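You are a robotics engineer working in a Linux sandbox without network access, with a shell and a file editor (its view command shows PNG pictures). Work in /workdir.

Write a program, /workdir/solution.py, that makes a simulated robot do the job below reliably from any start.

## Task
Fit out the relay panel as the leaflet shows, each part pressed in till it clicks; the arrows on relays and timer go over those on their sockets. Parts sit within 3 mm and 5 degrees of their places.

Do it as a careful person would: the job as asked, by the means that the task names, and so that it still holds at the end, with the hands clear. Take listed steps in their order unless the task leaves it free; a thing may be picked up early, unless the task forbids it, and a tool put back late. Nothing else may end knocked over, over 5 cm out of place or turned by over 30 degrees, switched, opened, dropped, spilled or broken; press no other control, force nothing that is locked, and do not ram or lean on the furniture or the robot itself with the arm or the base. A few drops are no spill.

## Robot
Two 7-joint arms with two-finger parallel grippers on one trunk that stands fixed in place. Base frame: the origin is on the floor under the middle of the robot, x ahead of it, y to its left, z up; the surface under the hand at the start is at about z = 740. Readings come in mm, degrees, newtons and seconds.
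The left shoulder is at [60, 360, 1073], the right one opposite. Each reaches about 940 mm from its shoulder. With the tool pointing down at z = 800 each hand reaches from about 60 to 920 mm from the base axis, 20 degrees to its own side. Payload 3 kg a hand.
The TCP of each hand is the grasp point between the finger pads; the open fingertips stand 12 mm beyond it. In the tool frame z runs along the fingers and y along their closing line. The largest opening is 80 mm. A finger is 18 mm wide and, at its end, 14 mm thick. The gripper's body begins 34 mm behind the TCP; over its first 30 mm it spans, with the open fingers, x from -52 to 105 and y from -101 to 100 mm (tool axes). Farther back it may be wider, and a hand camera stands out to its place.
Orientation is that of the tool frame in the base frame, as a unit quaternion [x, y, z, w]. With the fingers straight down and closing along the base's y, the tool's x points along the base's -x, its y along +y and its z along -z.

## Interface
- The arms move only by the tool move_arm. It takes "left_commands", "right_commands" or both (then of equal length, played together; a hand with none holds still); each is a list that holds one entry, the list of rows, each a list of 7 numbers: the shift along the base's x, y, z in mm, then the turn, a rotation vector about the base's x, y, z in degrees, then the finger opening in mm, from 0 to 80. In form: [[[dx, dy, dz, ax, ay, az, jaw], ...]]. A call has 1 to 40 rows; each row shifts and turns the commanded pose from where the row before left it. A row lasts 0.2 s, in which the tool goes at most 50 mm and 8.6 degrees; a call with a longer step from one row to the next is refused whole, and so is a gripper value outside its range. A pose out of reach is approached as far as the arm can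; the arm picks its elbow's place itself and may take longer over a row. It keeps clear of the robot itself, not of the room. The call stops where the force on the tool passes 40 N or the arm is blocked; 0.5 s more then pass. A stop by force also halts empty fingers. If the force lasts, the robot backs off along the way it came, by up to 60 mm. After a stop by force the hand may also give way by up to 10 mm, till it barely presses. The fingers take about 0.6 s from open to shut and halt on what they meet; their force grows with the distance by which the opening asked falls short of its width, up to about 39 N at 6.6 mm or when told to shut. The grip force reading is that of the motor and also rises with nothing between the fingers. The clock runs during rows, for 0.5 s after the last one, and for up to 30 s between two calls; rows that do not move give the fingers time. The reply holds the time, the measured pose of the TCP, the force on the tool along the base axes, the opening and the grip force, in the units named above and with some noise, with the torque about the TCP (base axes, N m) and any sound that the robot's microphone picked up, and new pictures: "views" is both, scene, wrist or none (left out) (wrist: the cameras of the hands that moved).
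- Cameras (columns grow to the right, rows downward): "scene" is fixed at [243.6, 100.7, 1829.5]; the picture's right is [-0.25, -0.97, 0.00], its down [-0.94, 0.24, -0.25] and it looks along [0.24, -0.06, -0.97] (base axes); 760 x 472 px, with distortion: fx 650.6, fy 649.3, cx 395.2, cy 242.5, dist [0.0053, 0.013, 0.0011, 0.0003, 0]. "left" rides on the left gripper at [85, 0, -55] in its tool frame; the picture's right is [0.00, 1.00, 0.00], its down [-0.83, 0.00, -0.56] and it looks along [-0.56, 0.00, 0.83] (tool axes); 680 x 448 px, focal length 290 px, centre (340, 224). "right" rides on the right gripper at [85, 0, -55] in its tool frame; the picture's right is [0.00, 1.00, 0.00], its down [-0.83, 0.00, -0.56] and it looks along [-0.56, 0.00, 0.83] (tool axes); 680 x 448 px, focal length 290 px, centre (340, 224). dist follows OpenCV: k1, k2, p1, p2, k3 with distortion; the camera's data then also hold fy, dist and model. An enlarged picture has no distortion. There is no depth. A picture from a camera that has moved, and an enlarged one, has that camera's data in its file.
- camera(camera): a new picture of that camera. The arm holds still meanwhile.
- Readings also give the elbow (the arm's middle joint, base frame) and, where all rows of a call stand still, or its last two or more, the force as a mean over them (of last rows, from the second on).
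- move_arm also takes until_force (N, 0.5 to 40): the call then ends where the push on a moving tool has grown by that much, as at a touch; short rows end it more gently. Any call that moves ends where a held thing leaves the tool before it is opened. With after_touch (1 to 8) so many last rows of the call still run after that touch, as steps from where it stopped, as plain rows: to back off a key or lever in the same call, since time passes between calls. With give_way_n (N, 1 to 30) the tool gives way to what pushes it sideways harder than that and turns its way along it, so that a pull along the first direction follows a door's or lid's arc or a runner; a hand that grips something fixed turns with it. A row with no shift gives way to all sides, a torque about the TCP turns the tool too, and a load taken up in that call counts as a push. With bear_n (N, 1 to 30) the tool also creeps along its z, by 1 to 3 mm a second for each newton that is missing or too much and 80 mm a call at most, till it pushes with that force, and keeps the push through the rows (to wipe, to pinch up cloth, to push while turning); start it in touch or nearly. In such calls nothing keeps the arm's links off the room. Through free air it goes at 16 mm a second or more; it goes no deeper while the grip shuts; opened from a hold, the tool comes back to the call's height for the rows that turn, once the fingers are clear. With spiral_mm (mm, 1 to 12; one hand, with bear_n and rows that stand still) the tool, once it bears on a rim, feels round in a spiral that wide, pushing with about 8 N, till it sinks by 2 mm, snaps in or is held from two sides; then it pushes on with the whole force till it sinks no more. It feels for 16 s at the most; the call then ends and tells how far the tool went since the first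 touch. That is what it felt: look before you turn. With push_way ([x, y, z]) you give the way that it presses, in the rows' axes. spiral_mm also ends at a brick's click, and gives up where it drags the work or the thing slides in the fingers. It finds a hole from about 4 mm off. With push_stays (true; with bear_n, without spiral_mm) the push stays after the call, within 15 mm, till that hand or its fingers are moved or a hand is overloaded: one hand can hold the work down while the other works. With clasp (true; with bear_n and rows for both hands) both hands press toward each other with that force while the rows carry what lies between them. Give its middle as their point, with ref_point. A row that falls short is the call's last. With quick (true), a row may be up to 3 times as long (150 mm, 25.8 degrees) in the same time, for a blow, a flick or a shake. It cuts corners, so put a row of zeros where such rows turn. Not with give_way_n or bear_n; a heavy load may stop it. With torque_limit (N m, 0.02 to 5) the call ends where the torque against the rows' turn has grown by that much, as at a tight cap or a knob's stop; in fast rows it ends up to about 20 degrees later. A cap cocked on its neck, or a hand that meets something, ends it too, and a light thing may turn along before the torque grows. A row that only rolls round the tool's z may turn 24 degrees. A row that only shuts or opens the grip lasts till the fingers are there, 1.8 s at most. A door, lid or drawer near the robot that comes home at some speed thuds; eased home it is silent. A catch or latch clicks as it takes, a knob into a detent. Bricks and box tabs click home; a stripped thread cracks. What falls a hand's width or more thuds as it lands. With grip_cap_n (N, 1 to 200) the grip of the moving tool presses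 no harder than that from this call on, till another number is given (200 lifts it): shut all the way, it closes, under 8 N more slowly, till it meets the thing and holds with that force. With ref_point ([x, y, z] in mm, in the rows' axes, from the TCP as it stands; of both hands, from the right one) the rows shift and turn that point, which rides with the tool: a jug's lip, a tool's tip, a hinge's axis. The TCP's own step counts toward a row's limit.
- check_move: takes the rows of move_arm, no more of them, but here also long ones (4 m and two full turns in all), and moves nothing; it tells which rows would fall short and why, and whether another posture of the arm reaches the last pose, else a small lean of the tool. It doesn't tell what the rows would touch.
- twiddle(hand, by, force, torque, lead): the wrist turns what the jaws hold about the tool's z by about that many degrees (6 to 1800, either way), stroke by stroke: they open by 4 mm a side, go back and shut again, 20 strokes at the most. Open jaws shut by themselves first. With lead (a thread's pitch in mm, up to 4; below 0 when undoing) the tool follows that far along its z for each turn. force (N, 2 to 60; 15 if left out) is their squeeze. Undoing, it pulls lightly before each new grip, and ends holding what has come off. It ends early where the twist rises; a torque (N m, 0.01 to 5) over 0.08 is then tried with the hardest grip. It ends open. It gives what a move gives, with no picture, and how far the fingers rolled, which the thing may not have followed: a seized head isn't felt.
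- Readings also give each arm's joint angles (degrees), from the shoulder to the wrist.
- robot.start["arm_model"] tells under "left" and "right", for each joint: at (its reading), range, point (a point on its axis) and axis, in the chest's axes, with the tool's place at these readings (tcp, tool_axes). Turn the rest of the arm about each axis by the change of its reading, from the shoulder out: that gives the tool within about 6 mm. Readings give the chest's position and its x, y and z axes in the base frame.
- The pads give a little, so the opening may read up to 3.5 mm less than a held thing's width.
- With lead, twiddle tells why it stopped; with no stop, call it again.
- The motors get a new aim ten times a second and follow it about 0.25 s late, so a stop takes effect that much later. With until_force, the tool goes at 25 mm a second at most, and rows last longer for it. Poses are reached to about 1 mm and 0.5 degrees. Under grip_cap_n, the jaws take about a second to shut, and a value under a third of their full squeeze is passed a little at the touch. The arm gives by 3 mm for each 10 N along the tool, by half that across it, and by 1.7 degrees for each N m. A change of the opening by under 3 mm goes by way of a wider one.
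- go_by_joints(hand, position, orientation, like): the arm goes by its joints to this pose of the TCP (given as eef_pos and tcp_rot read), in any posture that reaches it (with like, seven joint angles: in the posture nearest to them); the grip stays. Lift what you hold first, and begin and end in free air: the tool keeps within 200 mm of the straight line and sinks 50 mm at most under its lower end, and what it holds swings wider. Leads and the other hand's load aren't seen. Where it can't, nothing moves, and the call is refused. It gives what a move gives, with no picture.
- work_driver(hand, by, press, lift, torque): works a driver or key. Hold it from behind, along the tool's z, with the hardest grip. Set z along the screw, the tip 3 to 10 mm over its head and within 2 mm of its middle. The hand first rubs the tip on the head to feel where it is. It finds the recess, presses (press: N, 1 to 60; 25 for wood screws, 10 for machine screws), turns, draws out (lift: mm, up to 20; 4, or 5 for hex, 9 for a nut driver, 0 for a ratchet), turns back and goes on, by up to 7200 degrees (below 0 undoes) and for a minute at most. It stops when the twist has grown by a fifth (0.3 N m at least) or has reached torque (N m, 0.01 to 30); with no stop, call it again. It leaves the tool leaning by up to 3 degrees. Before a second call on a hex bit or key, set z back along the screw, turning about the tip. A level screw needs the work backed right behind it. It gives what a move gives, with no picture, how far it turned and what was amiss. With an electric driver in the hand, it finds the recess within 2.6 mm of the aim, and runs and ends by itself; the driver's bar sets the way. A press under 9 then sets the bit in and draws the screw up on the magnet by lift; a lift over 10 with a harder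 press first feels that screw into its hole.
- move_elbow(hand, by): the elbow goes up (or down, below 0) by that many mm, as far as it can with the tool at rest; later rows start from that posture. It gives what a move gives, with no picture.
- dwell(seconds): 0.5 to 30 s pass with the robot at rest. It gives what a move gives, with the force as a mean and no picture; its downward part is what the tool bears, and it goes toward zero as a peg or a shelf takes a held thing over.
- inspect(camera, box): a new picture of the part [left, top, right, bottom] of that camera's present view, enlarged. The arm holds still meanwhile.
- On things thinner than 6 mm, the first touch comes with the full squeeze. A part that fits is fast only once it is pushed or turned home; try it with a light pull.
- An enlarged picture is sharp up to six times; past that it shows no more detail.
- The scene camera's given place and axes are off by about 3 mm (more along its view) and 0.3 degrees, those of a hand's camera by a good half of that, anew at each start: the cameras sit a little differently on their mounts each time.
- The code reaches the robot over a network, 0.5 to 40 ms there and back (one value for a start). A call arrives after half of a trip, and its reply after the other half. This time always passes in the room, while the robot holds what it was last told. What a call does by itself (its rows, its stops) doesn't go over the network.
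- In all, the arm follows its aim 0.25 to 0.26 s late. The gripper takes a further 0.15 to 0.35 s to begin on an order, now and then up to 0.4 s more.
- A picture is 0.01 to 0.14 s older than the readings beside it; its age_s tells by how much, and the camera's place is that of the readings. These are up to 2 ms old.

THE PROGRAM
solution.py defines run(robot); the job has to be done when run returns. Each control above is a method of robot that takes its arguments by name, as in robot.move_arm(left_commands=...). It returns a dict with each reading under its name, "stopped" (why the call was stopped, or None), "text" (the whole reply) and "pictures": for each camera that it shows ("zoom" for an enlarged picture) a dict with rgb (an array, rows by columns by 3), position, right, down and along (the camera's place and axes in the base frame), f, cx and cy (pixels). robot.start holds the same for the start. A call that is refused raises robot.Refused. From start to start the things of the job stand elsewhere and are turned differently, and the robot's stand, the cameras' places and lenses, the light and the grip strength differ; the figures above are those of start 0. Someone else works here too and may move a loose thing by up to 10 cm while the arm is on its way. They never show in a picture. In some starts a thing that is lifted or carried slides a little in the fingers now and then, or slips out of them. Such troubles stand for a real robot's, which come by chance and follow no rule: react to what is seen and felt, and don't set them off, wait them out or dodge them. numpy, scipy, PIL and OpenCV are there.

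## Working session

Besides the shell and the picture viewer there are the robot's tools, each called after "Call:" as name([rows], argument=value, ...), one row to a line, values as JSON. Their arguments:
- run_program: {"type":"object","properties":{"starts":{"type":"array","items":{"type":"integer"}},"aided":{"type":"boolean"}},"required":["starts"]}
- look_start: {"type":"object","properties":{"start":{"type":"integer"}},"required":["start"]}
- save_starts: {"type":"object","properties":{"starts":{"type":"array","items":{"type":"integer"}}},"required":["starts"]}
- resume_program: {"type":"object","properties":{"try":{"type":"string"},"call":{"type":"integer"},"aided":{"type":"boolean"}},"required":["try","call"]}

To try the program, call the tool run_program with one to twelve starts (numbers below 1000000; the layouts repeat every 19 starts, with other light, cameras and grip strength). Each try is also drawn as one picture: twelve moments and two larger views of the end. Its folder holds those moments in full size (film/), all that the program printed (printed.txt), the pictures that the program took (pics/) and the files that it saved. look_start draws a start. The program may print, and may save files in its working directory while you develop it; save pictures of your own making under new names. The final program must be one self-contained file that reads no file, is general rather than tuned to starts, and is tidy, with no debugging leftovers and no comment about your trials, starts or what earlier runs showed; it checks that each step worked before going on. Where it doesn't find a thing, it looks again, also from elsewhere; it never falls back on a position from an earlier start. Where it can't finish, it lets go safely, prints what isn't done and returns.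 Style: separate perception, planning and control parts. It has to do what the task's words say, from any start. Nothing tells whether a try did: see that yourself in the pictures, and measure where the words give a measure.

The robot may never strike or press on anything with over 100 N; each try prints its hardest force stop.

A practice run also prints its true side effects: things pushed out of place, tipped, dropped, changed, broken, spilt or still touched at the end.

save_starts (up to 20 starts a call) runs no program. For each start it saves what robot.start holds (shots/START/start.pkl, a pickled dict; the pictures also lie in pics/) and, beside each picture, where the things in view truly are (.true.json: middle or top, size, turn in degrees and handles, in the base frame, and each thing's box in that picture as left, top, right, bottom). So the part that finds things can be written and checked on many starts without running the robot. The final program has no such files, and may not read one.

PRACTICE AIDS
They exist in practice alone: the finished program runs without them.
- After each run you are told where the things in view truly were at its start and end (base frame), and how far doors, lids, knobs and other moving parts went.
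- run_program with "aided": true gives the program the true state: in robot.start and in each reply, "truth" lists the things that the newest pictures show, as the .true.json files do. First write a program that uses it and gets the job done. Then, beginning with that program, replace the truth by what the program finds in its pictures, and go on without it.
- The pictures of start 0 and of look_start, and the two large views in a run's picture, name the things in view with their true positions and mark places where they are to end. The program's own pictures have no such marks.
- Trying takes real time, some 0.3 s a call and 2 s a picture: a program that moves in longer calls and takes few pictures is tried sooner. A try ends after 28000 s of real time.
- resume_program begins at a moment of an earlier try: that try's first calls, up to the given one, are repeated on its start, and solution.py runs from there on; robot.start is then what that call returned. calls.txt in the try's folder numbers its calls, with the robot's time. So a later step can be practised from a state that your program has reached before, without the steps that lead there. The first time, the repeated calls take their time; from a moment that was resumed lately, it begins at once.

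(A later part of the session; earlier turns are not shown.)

```bash
cd /workdir; cat src/p3d_find.py src/p3e_world.py src/p4a_reach.py src/p4b_room.py
```

```text
# ======================================================================================
# Perception: finding things
# ======================================================================================

@dataclass
class Sighting:
    thing: Thing
    colours: float  # agreement of the colours
    edges: float  # support by the edges

    @property
    def convincing(self):
        return self.colours > 0.15 and self.edges > 0.4 and self.colours + self.edges > 0.85


def tidied(kind, pose):
    """The pose with a slight lean taken out, and a round fuse rolled so that its z is up."""
    if kind is FUSE and abs(pose[2, 0]) < 0.95:
        pose = pose @ turn(X, heading([pose[2, 2], -pose[2, 1]]))
    return levelled(pose) if gap_between(pose, levelled(pose))[1] < 2.5 else pose


def plausibility(thing, known):
    """A bonus for a part that rests on something, and a smaller one if it is the right way up."""
    points = carry(thing.pose, thing.kind.skin)
    ground = np.max([np.full(len(points), TABLE)] + [t.top_at(points) for t in known if t.kind.flat], axis=0)
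    gaps = points[:, 2] - ground
    afloat, sunk = gaps.min(), -np.percentile(gaps, 3)
    return 0.06 * thing.pose[2, 2] - 0.04 * np.clip(max(afloat, sunk) - 2.5, 0, 6)


def refine(evidence, pose, reach=3.0, freedom=None):
    """Fits the edges of the evidence's kind near a pose."""
    kind = evidence.kind
    if freedom is None:
        freedom = FREE if kind.holds else ON_TABLE
    views = [view for view in evidence.views
             if view.contains(view.project(pose[:3, 3])[0], 0 if kind.holds else -150)]
    screens = [thing for thing in evidence.known if not thing.kind.flat or thing.kind is PANEL and kind.holds]
    pose, support = fit_edges(views, kind.shape, pose, reach, freedom, screens)
    return Sighting(Thing(kind, tidied(kind, pose)), evidence.agreement(pose), support)


def examine(evidence, seed, restarts=0):
    """The best fit near a seed, among all the ways that the thing may lie."""
    def favoured(poses, within):
        values = [evidence.agreement(pose) for pose in poses]
        return [pose for pose, value in zip(poses, values) if value >= max(values) - within]

    def merit(sighting):
        return sighting.colours + 1.5 * sighting.edges + plausibility(sighting.thing, evidence.known)

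    kind = evidence.kind
    level = [evidence.search(seed, rest) for rest in kind.rests]
    if not kind.holds:
        return max((refine(evidence, pose, 6.0) for pose in favoured([level[0] @ t for t in kind.lookalikes], 0.3)),
                   key=lambda sighting: sighting.colours + sighting.edges)
    leaning = [evidence.climb([pose] * 4, [3, 3, 3, 10, 10, 6]) for pose in favoured(level, 0.25)]
    best = max((refine(evidence, pose, 4.0) for pose in level[:1] + favoured(level + leaning, 0.15)), key=merit)
    variants = [evidence.climb([best.thing.pose @ t], [2, 2, 2, 2, 2, 2], 6) for t in kind.lookalikes[1:]]
    best = max([best] + [refine(evidence, pose, 4.0) for pose in favoured([best.thing.pose] + variants, 0.3)], key=merit)
    for lookalike in itertools.islice(itertools.cycle(kind.lookalikes[:4]), restarts):
        if best.edges > 0.82:
            break
        start = stepped(best.thing.pose @ lookalike, evidence.chance.normal(size=6) * [3, 3, 4, 2, 2, 2])
        best = max(best, refine(evidence, start, 6.0), key=merit)
    return best


def find(kinds, count, views, known, table):
    """Up to count further things that the views show; the kinds are alternatives of one colour."""
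    evidences = [Evidence(kind, views, known, table) for kind in kinds]
    found, tried = [], []
    while len(found) < count and len(tried) < count + 3:
        seed = evidences[0].seed(tried)
        if seed is None:
            break
        tried.append(seed)
        sighting = max((examine(evidence, seed) for evidence in evidences), key=lambda s: s.edges)
        if sighting.convincing:
            found.append(sighting)
            for evidence in evidences:
                evidence.explain(sighting.thing)
    return found
# ======================================================================================
# Perception: what is believed to lie where
# ======================================================================================

SCENERY = [([LEAFLET], 1), ([PANEL], 1), (BOARDS, 2)]
INVENTORY = SCENERY + [([COVER], 1), ([TIMER], 1), ([RELAY], 3), ([GREEN_PLUG], 1), ([ORANGE_PLUG], 1),
                       ([FUSE], 3)]


class World:
    """The things on the table, and which of them sit in their slots."""

    def __init__(self):
        self.table, self.things, self.seated = None, [], {}

    @property
    def panel(self):
        return next(thing for thing in self.things if thing.kind is PANEL)

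    def apart_from(self, *some):
        return [thing for thing in self.things if thing not in some]

    def loose(self):
        return [thing for thing in self.apart_from(*self.seated.values()) if thing.kind.holds]

    def lacking(self, kinds):
        """How many things of these kinds are yet to be found."""
        count = sum(number for alike, number in INVENTORY if alike[0] in kinds)
        return count - sum(thing.kind in kinds for thing in self.things)

    def complete(self):
        return not any(self.lacking(kinds) for kinds, _ in INVENTORY)

    def evidence(self, thing, views):
        return Evidence(thing.kind, views, self.apart_from(thing), self.table)

    def set_pose(self, thing, pose):
        if thing.kind is PANEL:
            for part in self.seated.values():
                part.pose = pose @ inverse(thing.pose) @ part.pose
        thing.pose = pose

    def update(self, views, inventory=INVENTORY):
        """Fits the known things anew, forgets the parts that are gone and looks for what is lacking."""
        for kinds, _ in inventory:
            gone = []
            for thing in self.apart_from(*self.seated.values()):
                if thing.kind in kinds and (evidence := self.evidence(thing, views)).shows(thing.pose):
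                    sighting = refine(evidence, thing.pose)
                    if sighting.convincing:
                        self.set_pose(thing, sighting.thing.pose)
                    else:
                        gone.append(thing)
            wanted = self.lacking(kinds) + len(gone)
            for sighting in find(kinds, wanted, views, self.apart_from(*gone), self.table) if wanted else []:
                same = [thing for thing in gone if thing.kind is sighting.thing.kind]
                if same:
                    self.set_pose(same[0], sighting.thing.pose)
                    gone.remove(same[0])
                elif self.lacking(kinds):
                    self.things.append(sighting.thing)
            self.things = self.apart_from(*(thing for thing in gone if thing.kind.holds))

    def refit_panel(self, views, *in_front):
        """Fits the panel anew from close by; tells whether it is there."""
        panel = self.panel
        pose, support = fit_edges(views, PANEL.shape, panel.pose, 3.0, ON_TABLE,
                                  [thing for thing in self.things if not thing.kind.flat] + list(in_front))
        if support > 0.5:
            self.set_pose(panel, pose)
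        return support > 0.5

    def in_slot(self, sighting, slot):
        """Whether a sighting shows a part home in this slot."""
        seats = [self.panel.pose @ slot.seat @ symmetry for symmetry in slot.kind.symmetries]
        gaps = [gap_between(sighting.thing.pose, seat) for seat in seats]
        return sighting.convincing and any(distance < 2.5 and angle < 5 for distance, angle in gaps)

    def disturbed(self, views, place):
        """Whether the views show that a loose part near this place is no longer where it was."""
        near = [part for part in self.loose() if np.linalg.norm(part.position - place) < 160]
        evidences = [self.evidence(part, views) for part in near]
        return any(evidence.shows(part.pose) and evidence.agreement(part.pose) < 0.0
                   for part, evidence in zip(near, evidences))


def fit_in_hand(views, kind, pose):
    """Finds how a part sits between the pads, where it can slide and swing about their line."""
    def attempt(x, z, swing, reach):
        start = stepped(pose, [x, 0, z, swing] @ freedom)
        fitted, support = fit_edges(views, kind.shape, start, reach, freedom)
        return Sighting(Thing(kind, fitted), evidence.agreement(fitted), support)

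    def merit(sighting):
        return sighting.colours + 1.5 * sighting.edges

    axes = views[0].tool[:3, :3].T
    freedom = np.block([[axes, np.zeros((3, 3))], [np.zeros(3), axes[1]]])
    evidence = Evidence(kind, views, [])
    best = max((attempt(0, 0, 0, reach) for reach in (2.0, 4.0)), key=merit)
    for size in (1, 2, 3):
        if best.edges < 0.72:
            slips = size * np.array([3.5, 3.5, 9]) * evidence.chance.normal(size=(12, 3))
            best = max([best] + [attempt(*slip, 5.0) for slip in slips], key=merit)
    return best
# ======================================================================================
# Planning: what an arm can reach
# ======================================================================================

DOWN = turn(Y, 180)
UPPER_ARM, FOREARM, FOREARM_CRANK = 326.6, 392.8, 12.1
WRIST_OFFSET, WRIST_TO_TCP = 88.0, 207.0
SPAN_RANGE = (222.0, 708.0)
ROLL_RANGE = (-209.0, 119.0)
ROW_SHIFT, ROW_TURN = 46.0, 8.2


def tool_pose(position, yaw=0.0, tilt=0.0):
    """Fingers down; at yaw 0 the camera is on the robot's side, and tilt raises it."""
    return shift(*position) @ turn(Z, yaw) @ turn(Y, tilt) @ DOWN


def raised(pose, height):
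    return shift(z=height) @ pose


class Reach:
    """Closed-form model of one arm with its elbow up. It takes one tool pose or many."""

    def __init__(self, side, chest):
        self.sign = 1 if side == "right" else -1
        self.shoulder = np.add(chest, [60, -360 * self.sign, 0])

    def posture(self, tool):
        """Wrist centre, its distance from the shoulder, the wrist's bend and its roll."""
        along = tool[..., :3, 2]
        knuckle = tool[..., :3, 3] - WRIST_TO_TCP * along
        radial = unit((knuckle - self.shoulder) * [1, 1, 0])
        away = unit(np.cross(np.cross(radial, Z), along))
        forearm = radial - 0.7 * Z
        for _ in range(4):
            outward = forearm - along * dot(forearm, along)[..., None]
            outward = unit(outward + away * np.maximum(0.35 - dot(outward, away), 0)[..., None])
            wrist = knuckle - WRIST_OFFSET * outward
            span = np.linalg.norm(wrist - self.shoulder, axis=-1)
            line = unit(wrist - self.shoulder)
            cosine = (span ** 2 + FOREARM ** 2 - UPPER_ARM ** 2) / (2 * span * FOREARM)
            dip = np.arccos(np.clip(cosine, -1, 1))[..., None] + np.radians(FOREARM_CRANK)
            forearm = line * np.cos(dip) + unit(line * line[..., 2:] - Z) * np.sin(dip)
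        roll = self.sign * heading([-dot(outward, tool[..., :3, 0]), dot(outward, tool[..., :3, 1])])
        middle = np.mean(ROLL_RANGE)
        bend = heading([dot(forearm, along), dot(forearm, outward)])
        return wrist, span, bend, middle + wrap(roll - middle)

    def margin(self, tool):
        """Room left to the nearest limit, roughly in mm or degrees; below 0 is out of reach."""
        wrist, span, bend, roll = self.posture(tool)
        sideways = np.abs(heading((wrist - self.shoulder).T))
        return np.min([span - SPAN_RANGE[0], SPAN_RANGE[1] - span, 1.5 * (bend + 15), 150 - bend,
                       roll - ROLL_RANGE[0] - 14, ROLL_RANGE[1] - 14 - roll, 2 * (70 - sideways),
                       wrist[..., 2] - TABLE - 130], axis=0)

    def ease(self, places):
        """The same for the distance alone, with the fingers straight down at each of some places."""
        tools = np.tile(DOWN, (len(places), 1, 1))
        tools[:, :3, 3] = places
        span = self.posture(tools)[1]
        return np.minimum(span - SPAN_RANGE[0], SPAN_RANGE[1] - span)

    def yaw_and_lean(self, tool):
        """The tool's yaw, unwound as the wrist's roll demands, and its lean as a rotation vector."""
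        rotation = Rotation.from_matrix((tool @ DOWN)[:3, :3])
        _, _, z, w = rotation.as_quat()
        yaw = 2 * heading([w, z])
        lean = (Rotation.from_rotvec(-yaw * Z, degrees=True) * rotation).as_rotvec(degrees=True)
        expected = heading(tool[:3, 3] - self.shoulder) - self.sign * self.posture(tool)[3]
        return expected + wrap(yaw - expected), lean

    def line(self, start, end):
        """Poses a row apart, easing in and out, on the straight way from start (left out) to end."""
        (yaw_a, lean_a), (yaw_b, lean_b) = self.yaw_and_lean(start), self.yaw_and_lean(end)
        travel = end[:3, 3] - start[:3, 3]
        swing = abs(yaw_b - yaw_a) + np.linalg.norm(lean_b - lean_a)
        rows = max(np.linalg.norm(travel) / ROW_SHIFT, swing / ROW_TURN)
        weights = np.r_[0.4, np.ones(int(np.ceil(rows))), 0.4, 0.1] if rows > 0.15 else np.ones(1)
        return [shift(*(start[:3, 3] + s * travel)) @ turn(Z, yaw_a + s * (yaw_b - yaw_a))
                @ turn(lean_a + s * (lean_b - lean_a)) @ DOWN
                for s in np.cumsum(weights) / weights.sum()]

    def path(self, corners):
        """The rows through several poses."""
        return [pose for start, end in zip(corners, corners[1:]) for pose in self.line(start, end)]
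# ======================================================================================
# Planning: free room, routes and places to look from
# ======================================================================================

def outside_points(solids, spacing):
    """Points on the edges and faces of some solids, without those buried among them."""
    points = np.concatenate([Shape(solids, 0.7 * spacing).points]
                            + [np.r_[solid.corners, solid.patches(spacing)[0]] for solid in solids])
    return points[~np.any([solid.holds(points, -0.5) for solid in solids], axis=0)]


@functools.lru_cache(maxsize=None)
def finger_points(opening, closed=None):
    return outside_points(finger_blocks(opening, closed), 5.0)


BODY_POINTS = outside_points(GRIPPER_BODY, 15.0)
OPEN = 80.0


class Terrain:
    """The heights of the things on the table and of what stands round it."""

    PLAN = Plan(1.5)

    def __init__(self, things, table):
        plan, self.table, self.grown = self.PLAN, table, {}
        self.heights = np.full(plan.shape, TABLE, np.float32)
        for thing in things:
            corners = carry(thing.pose, thing.kind.corners)
            rows, columns = (np.arange(k.min(), k.max() + 1) for k in plan.index(corners))
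            cells = grid(rows, columns)
            where = tuple(cells.T)
            self.heights[where] = np.maximum(self.heights[where], thing.top_at(plan.place(cells)))
        (_, right), (far, left) = plan.index(table.min(axis=0) - 12), plan.index(table.max(axis=0) + 12)
        self.heights[:, left:] = TABLE + 120
        self.heights[:, :right] = self.heights[far:] = np.inf

    def room(self, poses, points, margin):
        """For each pose, how high the lowest of its points is over what lies within the margin."""
        if margin not in self.grown:
            size = 2 * round(margin / self.PLAN.cell) + 1
            self.grown[margin] = cv2.dilate(self.heights, cv2.getStructuringElement(cv2.MORPH_ELLIPSE, (size, size)))
        poses, result = np.asarray(poses, np.float32).reshape(-1, 4, 4), [np.zeros(0)]
        points = points.T.astype(np.float32)
        for first in range(0, len(poses), 200):
            some = poses[first:first + 200]
            world = np.moveaxis(some[:, :3, :3] @ points + some[:, :3, 3:], 1, 2)
            result.append(np.min(world[..., 2] - self.grown[margin][self.PLAN.index(world)], axis=1))
        return np.concatenate(result)

    def level_ground(self):
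        """Places on the table and on its boards, and the free level room round each."""
        heights, kernel = self.heights[::2, ::2], np.ones((3, 3), np.uint8)
        plan = Plan(2 * self.PLAN.cell)
        level = (heights < TABLE + 12) & (cv2.erode(heights, kernel) > cv2.dilate(heights, kernel) - 1)
        on_table = cv2.erode(plan.filled(self.table), np.ones((17, 17), np.uint8))
        free = plan.cell * cv2.distanceTransform(level.astype(np.uint8) & on_table, cv2.DIST_L2, 5)
        cells = 3 * np.argwhere(free[::3, ::3] > 0)
        return np.c_[plan.place(cells), heights[tuple(cells.T)]], free[tuple(cells.T)]


def route(reach, terrain, start, goal, opening, load=np.zeros((0, 3))):
    """Corners of a way up, across and down on which the hand and its load (points) stay clear."""
    points = np.r_[BODY_POINTS, finger_points(round(opening)), load]
    middle = tool_pose([520, 0.6 * reach.shoulder[1], 0], heading([460, -0.4 * reach.shoulder[1]]))
    for detour in ([], [middle]):
        for height in np.arange(min(start[2, 3], goal[2, 3]), 1160, 20):
            across = [raised(pose, max(height - pose[2, 3], 0)) for pose in [start] + detour + [goal]]
            rows = np.array(across[:1] + reach.path(across))
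            if (reach.margin(rows).min() > min(-9, reach.margin(start) - 9)
                    and terrain.room(rows, points, 18).min() > 18):
                corners = [start] + across + [goal]
                return [b for a, b in zip(corners, corners[1:]) if sum(gap_between(a, b)) > 0.01] or [goal]
    raise Trouble("no free way for the hand")


# A wish for a view: the hand's yaw from the arm's line and its tilt, then how far the camera is
# behind, beside and above what it looks at.
CLOSE_VIEWS = [(0, 0, 90, 110, 200), (0, 0, 90, -110, 200), (0, 0, 40, 0, 200)]
OTHER_VIEWS = [(50, 10, 110, 90, 230), (-50, 10, 110, -90, 230), (0, 25, -30, 0, 230), (0, 0, 190, 0, 200)]
WIDE_VIEWS = [(0, 15, 70, 130, 300), (0, 15, 70, -130, 300), (0, 25, -50, 0, 300), (0, 5, 190, 0, 300)]
MOUNT_VIEWS = [(-70, 0, 125, 0, 220), (0, 25, 15, 0, 210), (0, -12, 195, 0, 230), (80, 0, 105, 0, 190),
               (140, 0, 125, 0, 220)]


def viewpoints(reach, terrain, screens, target, wishes):
    """Tool poses, as near to the wishes as can be, from which the camera sees the target."""
    chance, chosen = np.random.default_rng(0), []
    changes = chance.normal(size=(240, 5)) * [35, 10, 70, 70, 40] * np.linspace(0, 1.5, 240)[:, None]
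    changes[:, 4] = np.abs(changes[:, 4])
    bearing = heading(target - reach.shoulder)
    points = np.r_[BODY_POINTS, finger_points(OPEN)]
    for wish in wishes:
        for yaw, tilt, back, side, up in wish + changes:
            yaw = bearing + reach.sign * yaw
            eye = carry(shift(*target) @ turn(Z, yaw), [-back, side, up])
            tool = tool_pose([0, 0, 0], yaw, tilt)
            tool = shift(*(eye - carry(tool, HAND_CAMERA[:3, 3]))) @ tool
            x, y, depth = carry(inverse(tool @ HAND_CAMERA), target)
            if (abs(x) < 0.65 * depth and -0.55 * depth < y < 0.12 * depth and reach.margin(tool) > 4
                    and all(np.linalg.norm(eye - carry(other, HAND_CAMERA[:3, 3])) > 50 for other in chosen)
                    and terrain.room(tool, points, 18)[0] > 22 and not screened(target[None], eye, screens)[0]):
                chosen.append(tool)
                break
    return chosen
```

```bash
cd /workdir; cat src/p4c_moves.py src/p4d_choice.py src/p5_control.py
```

```text
# ======================================================================================
# Planning: grasps and moves
# ======================================================================================

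FINGER_GAPS = [(8.0, 0.0), (5.0, 0.6), (3.0, 2.5), (2.0, 4.0)]  # room on each side of a part, and its cost
PUT_DOWN_COST = 12.0


@functools.lru_cache(maxsize=None)
def grasps_of(kind):
    """All tool poses, in a part's frame, in which the gripper can hold it; their widths and costs."""
    found = []
    for hold in kind.holds:
        gripper = np.r_[finger_points(hold.width + 4), BODY_POINTS[BODY_POINTS[:, 2] > -50]]
        for sign, lean in itertools.product((1, -1), np.arange(-180, 180, 11.25)):
            axes, along = np.eye(4), Y if hold.across[2] else -Z
            axes[:3, :3] = np.c_[np.cross(sign * hold.across, along), sign * hold.across, along]
            for (i, spot), (j, setback) in itertools.product(enumerate(hold.spots), enumerate(hold.setbacks)):
                pose = shift(*spot) @ axes @ turn(Y, lean) @ shift(z=-setback)
                points = carry(pose, gripper)
                if not any(solid.holds(points, 1.0).any() for solid in kind.bulk):
                    found.append((pose, hold.width, hold.cost + 0.8 * i + 0.7 * j))
    return [np.array(values) for values in zip(*found)]


def stance_costs(terrain, reaches, tools, widths, steepest):
    """For tool poses at which the fingers shut or open: the cost for each arm, and the best gap."""
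    lean = angle_between(tools[:, :3, 2], -Z)
    roll = np.abs(90 - angle_between(tools[:, :3, 1], Z))
    costs, gaps = np.full((len(reaches), len(tools)), np.inf), np.zeros(len(tools))
    left = np.flatnonzero((lean < steepest) & (roll < 25))
    margins = np.array([reach.margin(tools[left]) for reach in reaches])
    costs[:, left] = np.where(margins > 0, np.maximum(25 - margins, 0) / 10 + lean[left] / 25, np.inf)
    left = left[margins.max(axis=0) > 0]
    left = left[terrain.room(tools[left], BODY_POINTS, 7.5) > 4]
    crowding = np.full(len(tools), np.inf)
    for (gap, price), width in itertools.product(FINGER_GAPS, np.unique(widths[left])):
        trying = left[(widths[left] == width) & (gaps[left] == 0) & (roll[left] < 3 * gap)]
        fingers = finger_points(width + 2 * gap, width)
        fitting = trying[terrain.room(tools[trying], fingers, 1.5) > 1]
        gaps[fitting] = gap
        crowding[fitting] = (price + 1.0 * (terrain.room(tools[fitting], fingers, 4.5) < 1)
                             + 1.5 * (terrain.room(tools[fitting], BODY_POINTS, 18) < 8))
    return costs + crowding, gaps


@dataclass
class Move:
    """A part taken by one hand and brought to its seat or to a free place."""

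    part: Thing
    side: str
    grasp: np.ndarray
    width: float
    gap: float  # room on each side as the fingers come down
    goal: np.ndarray
    release: float  # the same as they let go
    slot: Slot
    cost: float


class MovePlanner:
    """Finds the cheapest moves for one part; held is the move that has it in the hand already."""

    def __init__(self, part, others, table, reaches, held=None):
        self.part, self.sides, self.reaches = part, list(reaches), list(reaches.values())
        self.terrain = Terrain(others, table)
        self.grasps, self.widths, self.costs = grasps_of(part.kind)
        if held is None:
            picks, gaps = self.stances([part.pose])
            self.picks, self.pick_gaps = picks[:, 0] + self.costs, gaps[0]
        else:
            self.grasps, self.widths = np.r_[[held.grasp], self.grasps], np.r_[held.width, self.widths]
            self.costs = np.r_[0.0, self.costs]
            self.picks, self.pick_gaps = np.full((len(reaches), len(self.costs)), np.inf), 0 * self.costs
            self.picks[self.sides.index(held.side), 0] = 0.0
        self.takeable = np.isfinite(self.picks).any(axis=1)

    def stances(self, poses, steepest=60.0, useful=None):
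        """Costs by arm, pose and grasp, and gaps by pose and grasp, for the part at these poses."""
        chosen = np.arange(len(self.grasps)) if useful is None else np.flatnonzero(useful)
        costs = np.full((len(self.reaches), len(poses), len(self.grasps)), np.inf)
        gaps = np.zeros(costs.shape[1:])
        for k, pose in enumerate(poses):
            costs[:, k, chosen], gaps[k, chosen] = stance_costs(
                self.terrain, self.reaches, pose @ self.grasps[chosen], self.widths[chosen], steepest)
        return costs, gaps

    def moves(self, goals, costs, gaps, slot=None):
        """The moves to these goals, the cheapest first."""
        total = costs + self.picks[:, None]
        best = np.argwhere(np.isfinite(total))[np.argsort(total[np.isfinite(total)])[:40]]
        return [Move(self.part, self.sides[arm], self.grasps[grasp], self.widths[grasp],
                     self.pick_gaps[grasp], goals[goal], gaps[goal, grasp], slot, total[arm, goal, grasp])
                for arm, goal, grasp in best]

    def free_spots(self, near, count, takers, avoid):
        """Roomy places near a point, in reach of an arm that can bring the part and of a taker."""
        places, free = self.terrain.level_ground()
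        ease = np.array([reach.ease(places + 30 * Z) for reach in self.reaches])
        ease = np.minimum(ease[self.takeable].max(axis=0), ease[takers].max(axis=0))
        merits = np.minimum(free, 80) + np.minimum(ease, 40) - 0.2 * np.linalg.norm(places - near, axis=1)
        usable = (free > 0.65 * self.part.kind.radius) & (ease > -40)
        for place in avoid:
            usable &= np.linalg.norm(places - place, axis=1) > 140
        spots = []
        while usable.any() and len(spots) < count:
            spots.append(places[usable][np.argmax(merits[usable])])
            usable &= np.linalg.norm(places - spots[-1], axis=1) > 60
        return spots

    def resting_places(self, rests, spots):
        kind = self.part.kind
        poses = [shift(*spot[:2], spot[2] + kind.height_at_rest(rest)) @ turn(Z, yaw) @ rest
                 for spot in spots for rest in rests for yaw in range(0, 360, 30)]
        return [pose for pose, room in zip(poses, self.terrain.room(poses, kind.skin, 7.5)) if room > -1]

    def onto(self, place):
        """Moves that put the part down at this pose."""
        return self.moves([place], *self.stances([place], 66.0, np.isfinite(self.picks).any(axis=0)))

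    def toward(self, slot, panel, detours):
        """Moves that seat the part, or that begin a way there with so many put-downs."""
        kind = self.part.kind
        seats = [panel.pose @ slot.seat @ symmetry for symmetry in kind.symmetries]
        seating, gaps = self.stances(seats, 24.0)
        seating += 3 * (angle_between(self.grasps[:, :3, 2], -Z) / 11.25) ** 2
        last_leg = seating.min(axis=1) + self.costs
        takers = np.isfinite(last_leg).any(axis=1)
        if detours == 0:
            return self.moves(seats, seating, gaps, slot)
        if not (takers.any() and self.takeable.any()):
            return []
        near = (self.part.position + seats[0][:3, 3]) / 2
        if detours == 1:
            places = self.resting_places([UPRIGHT], self.free_spots(near, 10, takers, []))
            costs, gaps = self.stances(places, useful=np.isfinite(np.r_[last_leg, self.picks]).any(axis=0))
        else:
            places = self.resting_places(kind.rests[:5], self.free_spots(near, 4, takers, []))
            costs, gaps = self.stances(places)
        onward = PUT_DOWN_COST + np.min(costs + last_leg[:, None], axis=(0, 2), initial=np.inf)
        if detours == 2:
            again = np.min(costs + onward[:, None], axis=1, initial=np.inf) + self.costs
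            onward = np.minimum(onward, PUT_DOWN_COST + np.min(costs + again[:, None], axis=(0, 2)))
        return self.moves(places, costs + onward[:, None], gaps)

    def aside(self, avoid):
        """Moves that take the part out of the way of these places."""
        if not self.takeable.any():
            return []
        spots = self.free_spots(self.part.position, 6, self.takeable, avoid)
        places = self.resting_places(self.part.kind.rests[:5], spots)
        costs, gaps = self.stances(places, useful=np.isfinite(self.picks).any(axis=0))
        lying = np.array([place[2, 2] < 0.9 for place in places], bool)
        return self.moves(places, costs + PUT_DOWN_COST * lying[:, None], gaps)
# ======================================================================================
# Planning: the next move
# ======================================================================================

def moves_toward(slot, parts, things, world, reaches):
    """The moves that bring any of these parts nearer to a slot, the cheapest first."""
    planners = [MovePlanner(part, [thing for thing in things if thing is not part], world.table, reaches)
                for part in parts]
    moves = []
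    for detours in range(3):
        if not moves or moves[0].cost > detours * PUT_DOWN_COST + 5:
            moves += [move for planner in planners for move in planner.toward(slot, world.panel, detours)]
            moves.sort(key=lambda move: move.cost)
    return moves


def next_moves(slot, world, reaches):
    """Moves for a part of the slot's kind or, if others are in its way, for one of those."""
    seat = world.panel.pose @ slot.seat
    parts = [part for part in world.loose() if part.kind is slot.kind]
    places = [seat[:3, 3]] + [part.position for part in parts]
    blockers = [part for part in world.loose() if part not in parts[:1] and on_seat(part, slot.kind, seat)]
    if not blockers:
        moves = moves_toward(slot, parts, world.things, world, reaches)
        if moves:
            return moves
        near = sorted(world.loose(), key=lambda thing: np.linalg.norm(thing.position - places, axis=1).min())
        near = [thing for thing in near if thing not in parts or len(parts) > 1][:4]
        for group in [[thing] for thing in near] + [near]:
            others = [part for part in parts if part not in group]
            if moves_toward(slot, others, world.apart_from(*group), world, reaches):
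                blockers = group
                break
    for blocker in blockers:
        moves = MovePlanner(blocker, world.apart_from(blocker), world.table, reaches).aside(places)
        if moves:
            return moves
    return []


def on_seat(part, kind, seat):
    """Whether a part lies where a part of this kind would come down to its seat."""
    points = carry(part.pose, part.kind.skin)
    return np.isfinite(Thing(kind, seat).top_at(points)).any()
# ======================================================================================
# Control
# ======================================================================================

STILL = np.zeros(6)
MOST_ROWS = 40
PICTURE_SIZE, FOCAL = np.array([680, 448]), 290.0


class Arm:
    """One arm with its gripper and its camera."""

    def __init__(self, robot, side):
        self.robot, self.side, self.readings = robot, side, robot.start
        self.reach = Reach(side, robot.start["chest position"])
        self.rest = tool_pose([400, -390 * self.reach.sign, 1100])
        self.jaw = OPEN
        self.tone, self.mount = None, np.eye(4)

    @property
    def pose(self):
        pose = shift(*self.readings[f"{self.side}_eef_pos"])
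        pose[:3, :3] = Rotation.from_quat(self.readings[f"{self.side}_tcp_rot"]).as_matrix()
        return pose

    @property
    def width(self):
        return self.readings[f"{self.side}_width"]

    @property
    def push(self):
        """The force with which the hand bears down."""
        return self.readings[f"{self.side}_wrist_force"][2]

    @property
    def clicked(self):
        heard = [line for line in self.readings["text"].splitlines() if line.startswith("heard")]
        return any("snap" in line or "click" in line for line in heard)

    def commands(self, steps):
        return {f"{self.side}_commands": [[[*map(float, step), float(self.jaw)] for step in steps]]}

    def steps_through(self, poses):
        return [step_between(a, b) for a, b in zip([self.pose] + poses, poses)]

    def send(self, steps, **options):
        """Plays rows; tells whether all of them ran."""
        for first in range(0, len(steps), MOST_ROWS):
            self.readings = self.robot.move_arm(**self.commands(steps[first:first + MOST_ROWS]), **options)
            if self.readings["stopped"]:
                return False
        return True

    def can_follow(self, corners):
        """Asks the robot whether the arm reaches every pose on the way through these corners."""
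        poses = self.reach.path([self.pose] + corners)
        poses = poses[::-int(np.ceil(len(poses) / MOST_ROWS))][::-1]
        try:
            reply = self.robot.check_move(**self.commands(self.steps_through(poses)))
        except self.robot.Refused:
            return False
        return "fall short" not in reply["text"]

    def follow(self, corners):
        """Goes briskly through free air, coming to rest at each corner."""
        for corner in corners:
            if not self.send(self.steps_through(self.reach.line(self.pose, corner))):
                raise Trouble("the hand was stopped on its way")
            distance, angle = gap_between(self.pose, corner)
            if distance > 8 or angle > 4:
                raise Trouble("the arm fell short")

    def creep(self, goal, pace, force):
        """Goes toward a pose at this many mm a row till the force grows; tells whether it got there."""
        step = step_between(self.pose, goal)
        count = int(np.ceil(max(np.linalg.norm(step[:3]) / pace, np.linalg.norm(step[3:]) / 3, 1)))
        return self.send([step / count] * count, until_force=float(force))

    def settle(self, goal, within=0.3):
        """Takes out what is left between the hand and a pose; tells whether nothing was touched."""
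        for _ in range(5):
            distance, angle = gap_between(self.pose, goal)
            if distance < within and angle < within:
                break
            if not self.creep(goal, 2.0, 5.0):
                return False
        return True

    def rise(self, height):
        self.send([np.r_[0, 0, height, 0, 0, 0]])

    def set_jaw(self, opening):
        opening = min(opening, OPEN)
        if opening != self.jaw:
            self.jaw = opening
            self.send([STILL] * 3)

    def picture(self, target=None, span=None):
        """A picture of the hand camera; with a span, enlarged to about that many mm round the target."""
        if span is None:
            return self.robot.camera(camera=self.side)["pictures"][self.side]
        x, y, depth = carry(inverse(self.pose @ HAND_CAMERA), target)
        half = PICTURE_SIZE / 2 * np.clip(FOCAL * span / depth / PICTURE_SIZE[1], 1 / 6, 1)
        middle = np.clip(PICTURE_SIZE / 2 + FOCAL * np.array([x, y]) / depth, half, PICTURE_SIZE - half)
        box = np.r_[middle - half, middle + half].tolist()
        return self.robot.inspect(camera=self.side, box=box)["pictures"]["zoom"]

    def view(self, target=None, span=None):
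        return View(self.picture(target, span), self.width, self.tone, self.mount)
```

```bash
cd /workdir; cat src/p6_job.py
```

```text
# ======================================================================================
# The job
# ======================================================================================

# Where a hand stops to look over its half of the table: x, y outward, and its yaw outward.
SURVEYS = [[(400, 340, 0), (400, 115, 0), (620, 115, 0), (620, 340, 0)],
           [(480, 400, 30), (330, 200, -20), (520, 30, -40), (700, 230, 20)]]
HOVER = 42.0
TRIES_PER_SLOT = 14


class Job:
    """Brings the parts to their slots, one hand at a time."""

    def __init__(self, robot):
        self.arms = {side: Arm(robot, side) for side in ("left", "right")}
        self.reaches = {side: arm.reach for side, arm in self.arms.items()}
        self.arm = self.arms["left"]  # the one at work
        self.world = World()
        self.held = None  # the move whose part is in its hand
        self.studied = set()  # the parts seen from close by since anything moved them
        self.scene_of_work = None

    # ---------------------------------------------------------------- getting about

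    def terrain(self):
        return Terrain(self.world.things, self.world.table)

    def go(self, goal):
        arm, held = self.arm, self.held
        load = carry(inverse(held.grasp), held.part.kind.skin) if held else np.zeros((0, 3))
        arm.follow(route(arm.reach, self.terrain(), arm.pose, goal, arm.jaw, load))

    def park(self):
        if gap_between(self.arm.pose, self.arm.rest)[0] > 20:
            self.go(self.arm.rest)

    def use(self, side):
        if side != self.arm.side:
            self.park()
            self.arm = self.arms[side]

    def use_nearer_arm(self, place):
        ease = {side: reach.ease(place[None] + 150 * Z)[0] for side, reach in self.reaches.items()}
        if ease[self.arm.side] < 0:
            self.use(max(ease, key=ease.get))

    # ---------------------------------------------------------------- looking

    def look(self, target, wishes, span=None, subject=None):
        """Views of a place, taken by the hand at work from the wished directions."""
        if not self.held:
            self.arm.set_jaw(OPEN)
        screens = [thing for thing in self.world.apart_from(subject) if not thing.kind.flat]
        views = []
        for tool in viewpoints(self.arm.reach, self.terrain(), screens, target, wishes):
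            self.go(tool)
            views.append(self.arm.view(target, span))
        return views

    def survey(self, stops):
        """Both hands look over the whole table from high up."""
        views = []
        for arm in self.arms.values():
            arm.set_jaw(OPEN)
            pictures, outward = [], -arm.reach.sign
            for x, y, yaw in stops:
                arm.follow([tool_pose([x, outward * y, 1050], outward * yaw, 12)])
                pictures.append(arm.picture())
            arm.follow([arm.rest])
            arm.tone = mat_tone(pictures) if arm.tone is None else arm.tone
            views += [View(picture, OPEN, arm.tone, arm.mount) for picture in pictures]
        if self.world.table is None:
            self.world.table = table_outline(views)
        self.world.update(views)
        self.studied.clear()

    def find_everything(self):
        for stops in SURVEYS:
            if not self.world.complete():
                self.park()
                self.survey(stops)

    def look_round(self, place):
        """Finds the things anew, first round a place and then, if need be, all over the table."""
        self.use_nearer_arm(place)
        self.world.update(self.look(np.r_[place[:2], TABLE + 20], WIDE_VIEWS))
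        self.studied.clear()
        self.find_everything()

    def calibrate(self):
        """Finds from views of the panel how the working hand's camera sits on its mount."""
        for _ in range(3):
            panel = self.world.panel
            views = self.look(panel.position + 19 * Z, MOUNT_VIEWS, 220)
            others = [thing for thing in self.world.things if not thing.kind.flat]
            mount, pose, support = fit_mount(views, PANEL.shape, panel.pose, others)
            if support > 0.5:
                self.arm.mount = mount
                return self.world.set_pose(panel, pose)
            self.park()
            self.survey(SURVEYS[0])

    def study(self, part, wishes=CLOSE_VIEWS):
        """Looks at a part from close by to find just how it lies."""
        self.scene_of_work = part.position
        views = self.look(part.position, wishes, 2.4 * part.kind.radius + 45, part)
        sighting = examine(self.world.evidence(part, views), part.position, 20) if len(views) > 1 else None
        if sighting is None or not sighting.convincing or sighting.edges < 0.55:
            raise Trouble(f"the {part.kind.name} is not where it was")
        part.pose = sighting.thing.pose
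        self.studied.add(part)
        return sighting

    # ---------------------------------------------------------------- choosing

    def feasible(self, move):
        """Whether there is a free way for a move, and the arm can follow it."""
        self.use(move.side)
        arm, goal = self.arm, move.goal @ move.grasp
        terrain = Terrain(self.world.apart_from(move.part), self.world.table)
        start = arm.pose if self.held else move.part.pose @ move.grasp
        load = carry(inverse(move.grasp), move.part.kind.skin)
        try:
            corners = [] if self.held else route(arm.reach, self.terrain(), arm.pose, start, arm.jaw)
            corners += route(arm.reach, terrain, start, goal, move.width, load)
        except Trouble:
            return False
        return arm.can_follow(corners)

    def first_feasible(self, moves):
        ordered = sorted(moves, key=lambda move: move.cost - 1.0 * (move.side == self.arm.side))
        return next((move for move in ordered[:6] + ordered[6::8] if self.feasible(move)), None)

    def choose(self, slot):
        """The next move for a slot, once the part to be moved has been seen from close by."""
        while True:
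            move = self.first_feasible(next_moves(slot, self.world, self.reaches))
            if move and move.part in self.studied:
                return move
            unseen = [part for part in self.world.loose() if part.kind is slot.kind and part not in self.studied]
            if not move and not unseen:
                raise Trouble(f"no way is seen to bring a {slot.kind.name}")
            if not move:
                self.use_nearer_arm(unseen[0].position)
            self.study(move.part if move else unseen[0])

    def choose_for_held(self, slot):
        """The best move for the part in the hand as it sits there now."""
        held, world = self.held, self.world
        planner = MovePlanner(held.part, world.things, world.table, self.reaches, held)
        options = [] if held.slot or slot is None else [lambda: planner.onto(held.goal)]
        if slot and slot.kind is held.part.kind:
            options += [functools.partial(planner.toward, slot, world.panel, detours) for detours in range(3)]
        options.append(lambda: planner.aside([world.panel.position]))
        for option in options:
            move = self.first_feasible(option())
            if move:
                return move
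        raise Trouble(f"no place is seen for the {held.part.kind.name}")

    # ---------------------------------------------------------------- handling

    def check_hold(self):
        if abs(self.arm.width - self.held.width) > 4.5:
            raise Trouble(f"the {self.held.part.kind.name} is not in the fingers")

    def pick(self, move):
        arm, part, world = self.arm, move.part, self.world
        self.scene_of_work = part.position
        self.go(raised(part.pose @ move.grasp, HOVER))
        arm.set_jaw(move.width + 2 * move.gap)
        views = [arm.view()]
        sighting = refine(world.evidence(part, views), part.pose, freedom=ON_TABLE)
        if not sighting.convincing or world.disturbed(views, part.position):
            raise Trouble("something has been moved")
        tool = sighting.thing.pose @ move.grasp
        self.studied.discard(part)
        if not (arm.settle(raised(tool, HOVER), 0.6) and arm.creep(raised(tool, 14), 4.0, 5.0)
                and arm.settle(raised(tool, 14)) and arm.creep(tool, 2.0, 5.0) and arm.settle(tool, 0.6)):
            if gap_between(arm.pose, tool)[0] > 3.0:
                raise Trouble(f"the fingers met something above the {part.kind.name}")
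        arm.set_jaw(0.0)
        move.grasp = inverse(sighting.thing.pose) @ arm.pose
        self.held = move
        world.things.remove(part)
        self.check_hold()
        if not arm.creep(raised(arm.pose, 20), 3.0, 14.0):
            raise Trouble(f"the {part.kind.name} does not come up")
        self.check_hold()

    def measure(self):
        """Finds how the part sits in the hand and, over a slot, where the panel is."""
        arm, held = self.arm, self.held
        self.check_hold()
        kind, pose = held.part.kind, arm.pose @ inverse(held.grasp)
        views = [arm.view(pose[:3, 3] - 10 * Z, 2 * kind.radius + 40)] + ([arm.view()] if held.slot else [])
        sighting = fit_in_hand(views[:1], kind, pose)
        if not sighting.convincing:
            raise Trouble(f"the {kind.name} is not seen in the fingers")
        held.part.pose, held.grasp = sighting.thing.pose, inverse(sighting.thing.pose) @ arm.pose
        if held.slot and not self.world.refit_panel(views, held.part):
            self.world.update(self.look(self.world.panel.position, WIDE_VIEWS), SCENERY)

    def line_up(self, slot):
        """Carries the held part over its goal, and corrects the plan by what is seen there."""
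        for _ in range(5):
            self.go(raised(self.held.goal @ self.held.grasp, HOVER))
            self.measure()
            self.held = self.choose_for_held(slot)
            distance, angle = gap_between(self.arm.pose, raised(self.held.goal @ self.held.grasp, HOVER))
            if distance < 8 and angle < 6:
                return
        raise Trouble(f"the {self.held.part.kind.name} does not come into line")

    def let_go(self):
        """Opens the hand just enough and lifts it off the part."""
        arm, held = self.arm, self.held
        self.scene_of_work = arm.pose[:3, 3]
        held.part.pose = tidied(held.part.kind, arm.pose @ inverse(held.grasp))
        arm.set_jaw(held.width + 2 * held.release)
        self.held = None
        self.world.things.append(held.part)
        if not arm.creep(raised(arm.pose, HOVER), 4.0, 6.0):
            raise Trouble("the fingers caught on something")

    def put_down(self):
        arm, tool = self.arm, self.held.goal @ self.held.grasp
        if arm.settle(raised(tool, HOVER), 1.0) and arm.creep(raised(tool, 4), 4.0, 4.0):
            arm.settle(raised(tool, 4), 0.6)
            arm.creep(raised(tool, -3), 0.6, 2.5)
        self.check_hold()
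        if arm.pose[2, 3] > tool[2, 3] + 5:
            raise Trouble("something lies in the way")
        self.let_go()

    def press_in(self):
        """Brings the held part down on its seat and presses it; tells whether it clicked."""
        arm, held = self.arm, self.held
        above = held.part.kind.entry + 3.5
        tool = held.goal @ held.grasp
        if not (arm.settle(raised(tool, HOVER), 0.6) and arm.creep(raised(tool, above), 4.0, 4.0)):
            return False
        self.measure()
        seats = [self.world.panel.pose @ held.slot.seat @ symmetry for symmetry in held.part.kind.symmetries]
        tool = min(seats, key=lambda seat: gap_between(seat, held.goal)[1]) @ held.grasp
        if gap_between(arm.pose, raised(tool, above))[0] > 4 or not arm.settle(raised(tool, above), 0.2):
            return False
        for force in (14.0, 22.0, 30.0):
            way = arm.pose[2, 3] - tool[2, 3] + 0.3 * (force - arm.push) + 1.5
            arm.creep(raised(arm.pose, -way), 0.8, max(force - arm.push, 2.0))
            if arm.clicked:
                return True
        return False

    def confirm(self, part, slot):
        """Checks by eye that a part is home."""
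        world = self.world
        views = [self.arm.view(part.position, 2 * part.kind.radius + 60)]
        if not world.in_slot(refine(world.evidence(part, views), part.pose), slot):
            if not world.in_slot(self.study(part), slot):
                raise Trouble(f"the {part.kind.name} is not home")
        part.pose, world.seated[slot] = world.panel.pose @ slot.seat, part

    def deliver(self, slot):
        """Takes the held part to its slot, or to a place on the way there."""
        for _ in range(3):
            self.line_up(slot)
            if not self.held.slot:
                return self.put_down()
            part = self.held.part
            if self.press_in():
                self.arm.rise(0.25 * max(self.arm.push, 0))
                self.let_go()
                return self.confirm(part, slot)
            self.arm.creep(raised(self.arm.pose, 25), 3.0, 35.0)
        raise Trouble(f"the {self.held.part.kind.name} does not click in")

    def empty_hand(self):
        """Lays a part that is still in the hand on a free place, and lifts the hand clear."""
        arm = self.arm
        if self.held and arm.width > 5:
            try:
                self.held.slot = None
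                self.held = self.choose_for_held(None)
                self.go(raised(self.held.goal @ self.held.grasp, HOVER))
                self.put_down()
            except Trouble:
                if self.held and arm.width > 5:
                    arm.creep(raised(arm.pose, TABLE - arm.pose[2, 3]), 2.0, 3.0)
                    self.let_go()
        if self.held:
            self.held, self.scene_of_work = None, arm.pose[:3, 3]
        if arm.pose[2, 3] < TABLE + 130:
            arm.creep(raised(arm.pose, TABLE + 130 - arm.pose[2, 3]), 5.0, 10.0)

    # ---------------------------------------------------------------- the whole

    def prepare(self):
        for arm in self.arms.values():
            arm.follow([raised(arm.pose, max(1040 - arm.pose[2, 3], 0)), arm.rest])
        self.find_everything()
        if self.world.lacking([PANEL]):
            raise Trouble("the panel is not found")
        for side in reversed(self.arms):
            self.use(side)
            self.calibrate()

    def fill(self, slot):
        for _ in range(TRIES_PER_SLOT):
            try:
                self.pick(self.choose(slot))
                self.deliver(slot)
            except Trouble as trouble:
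                print(f"{slot.name}: {trouble}")
                self.empty_hand()
                self.look_round(self.scene_of_work)
            if slot in self.world.seated:
                return print(f"{slot.name}: home")
        raise Trouble(f"the {slot.name} could not be fitted")

    def do(self):
        self.prepare()
        for slot in SLOTS:
            self.fill(slot)

    def finish(self):
        if self.world.table is not None:
            self.empty_hand()
            self.park()


def run(robot):
    job = Job(robot)
    for stage in (job.do, job.finish):
        try:
            stage()
        except (Trouble, robot.Refused) as trouble:
            print(f"Given up: {trouble}")
    undone = [slot.name for slot in SLOTS if slot not in job.world.seated]
    print("Not done: " + ", ".join(undone) if undone else "All parts are home.")
```

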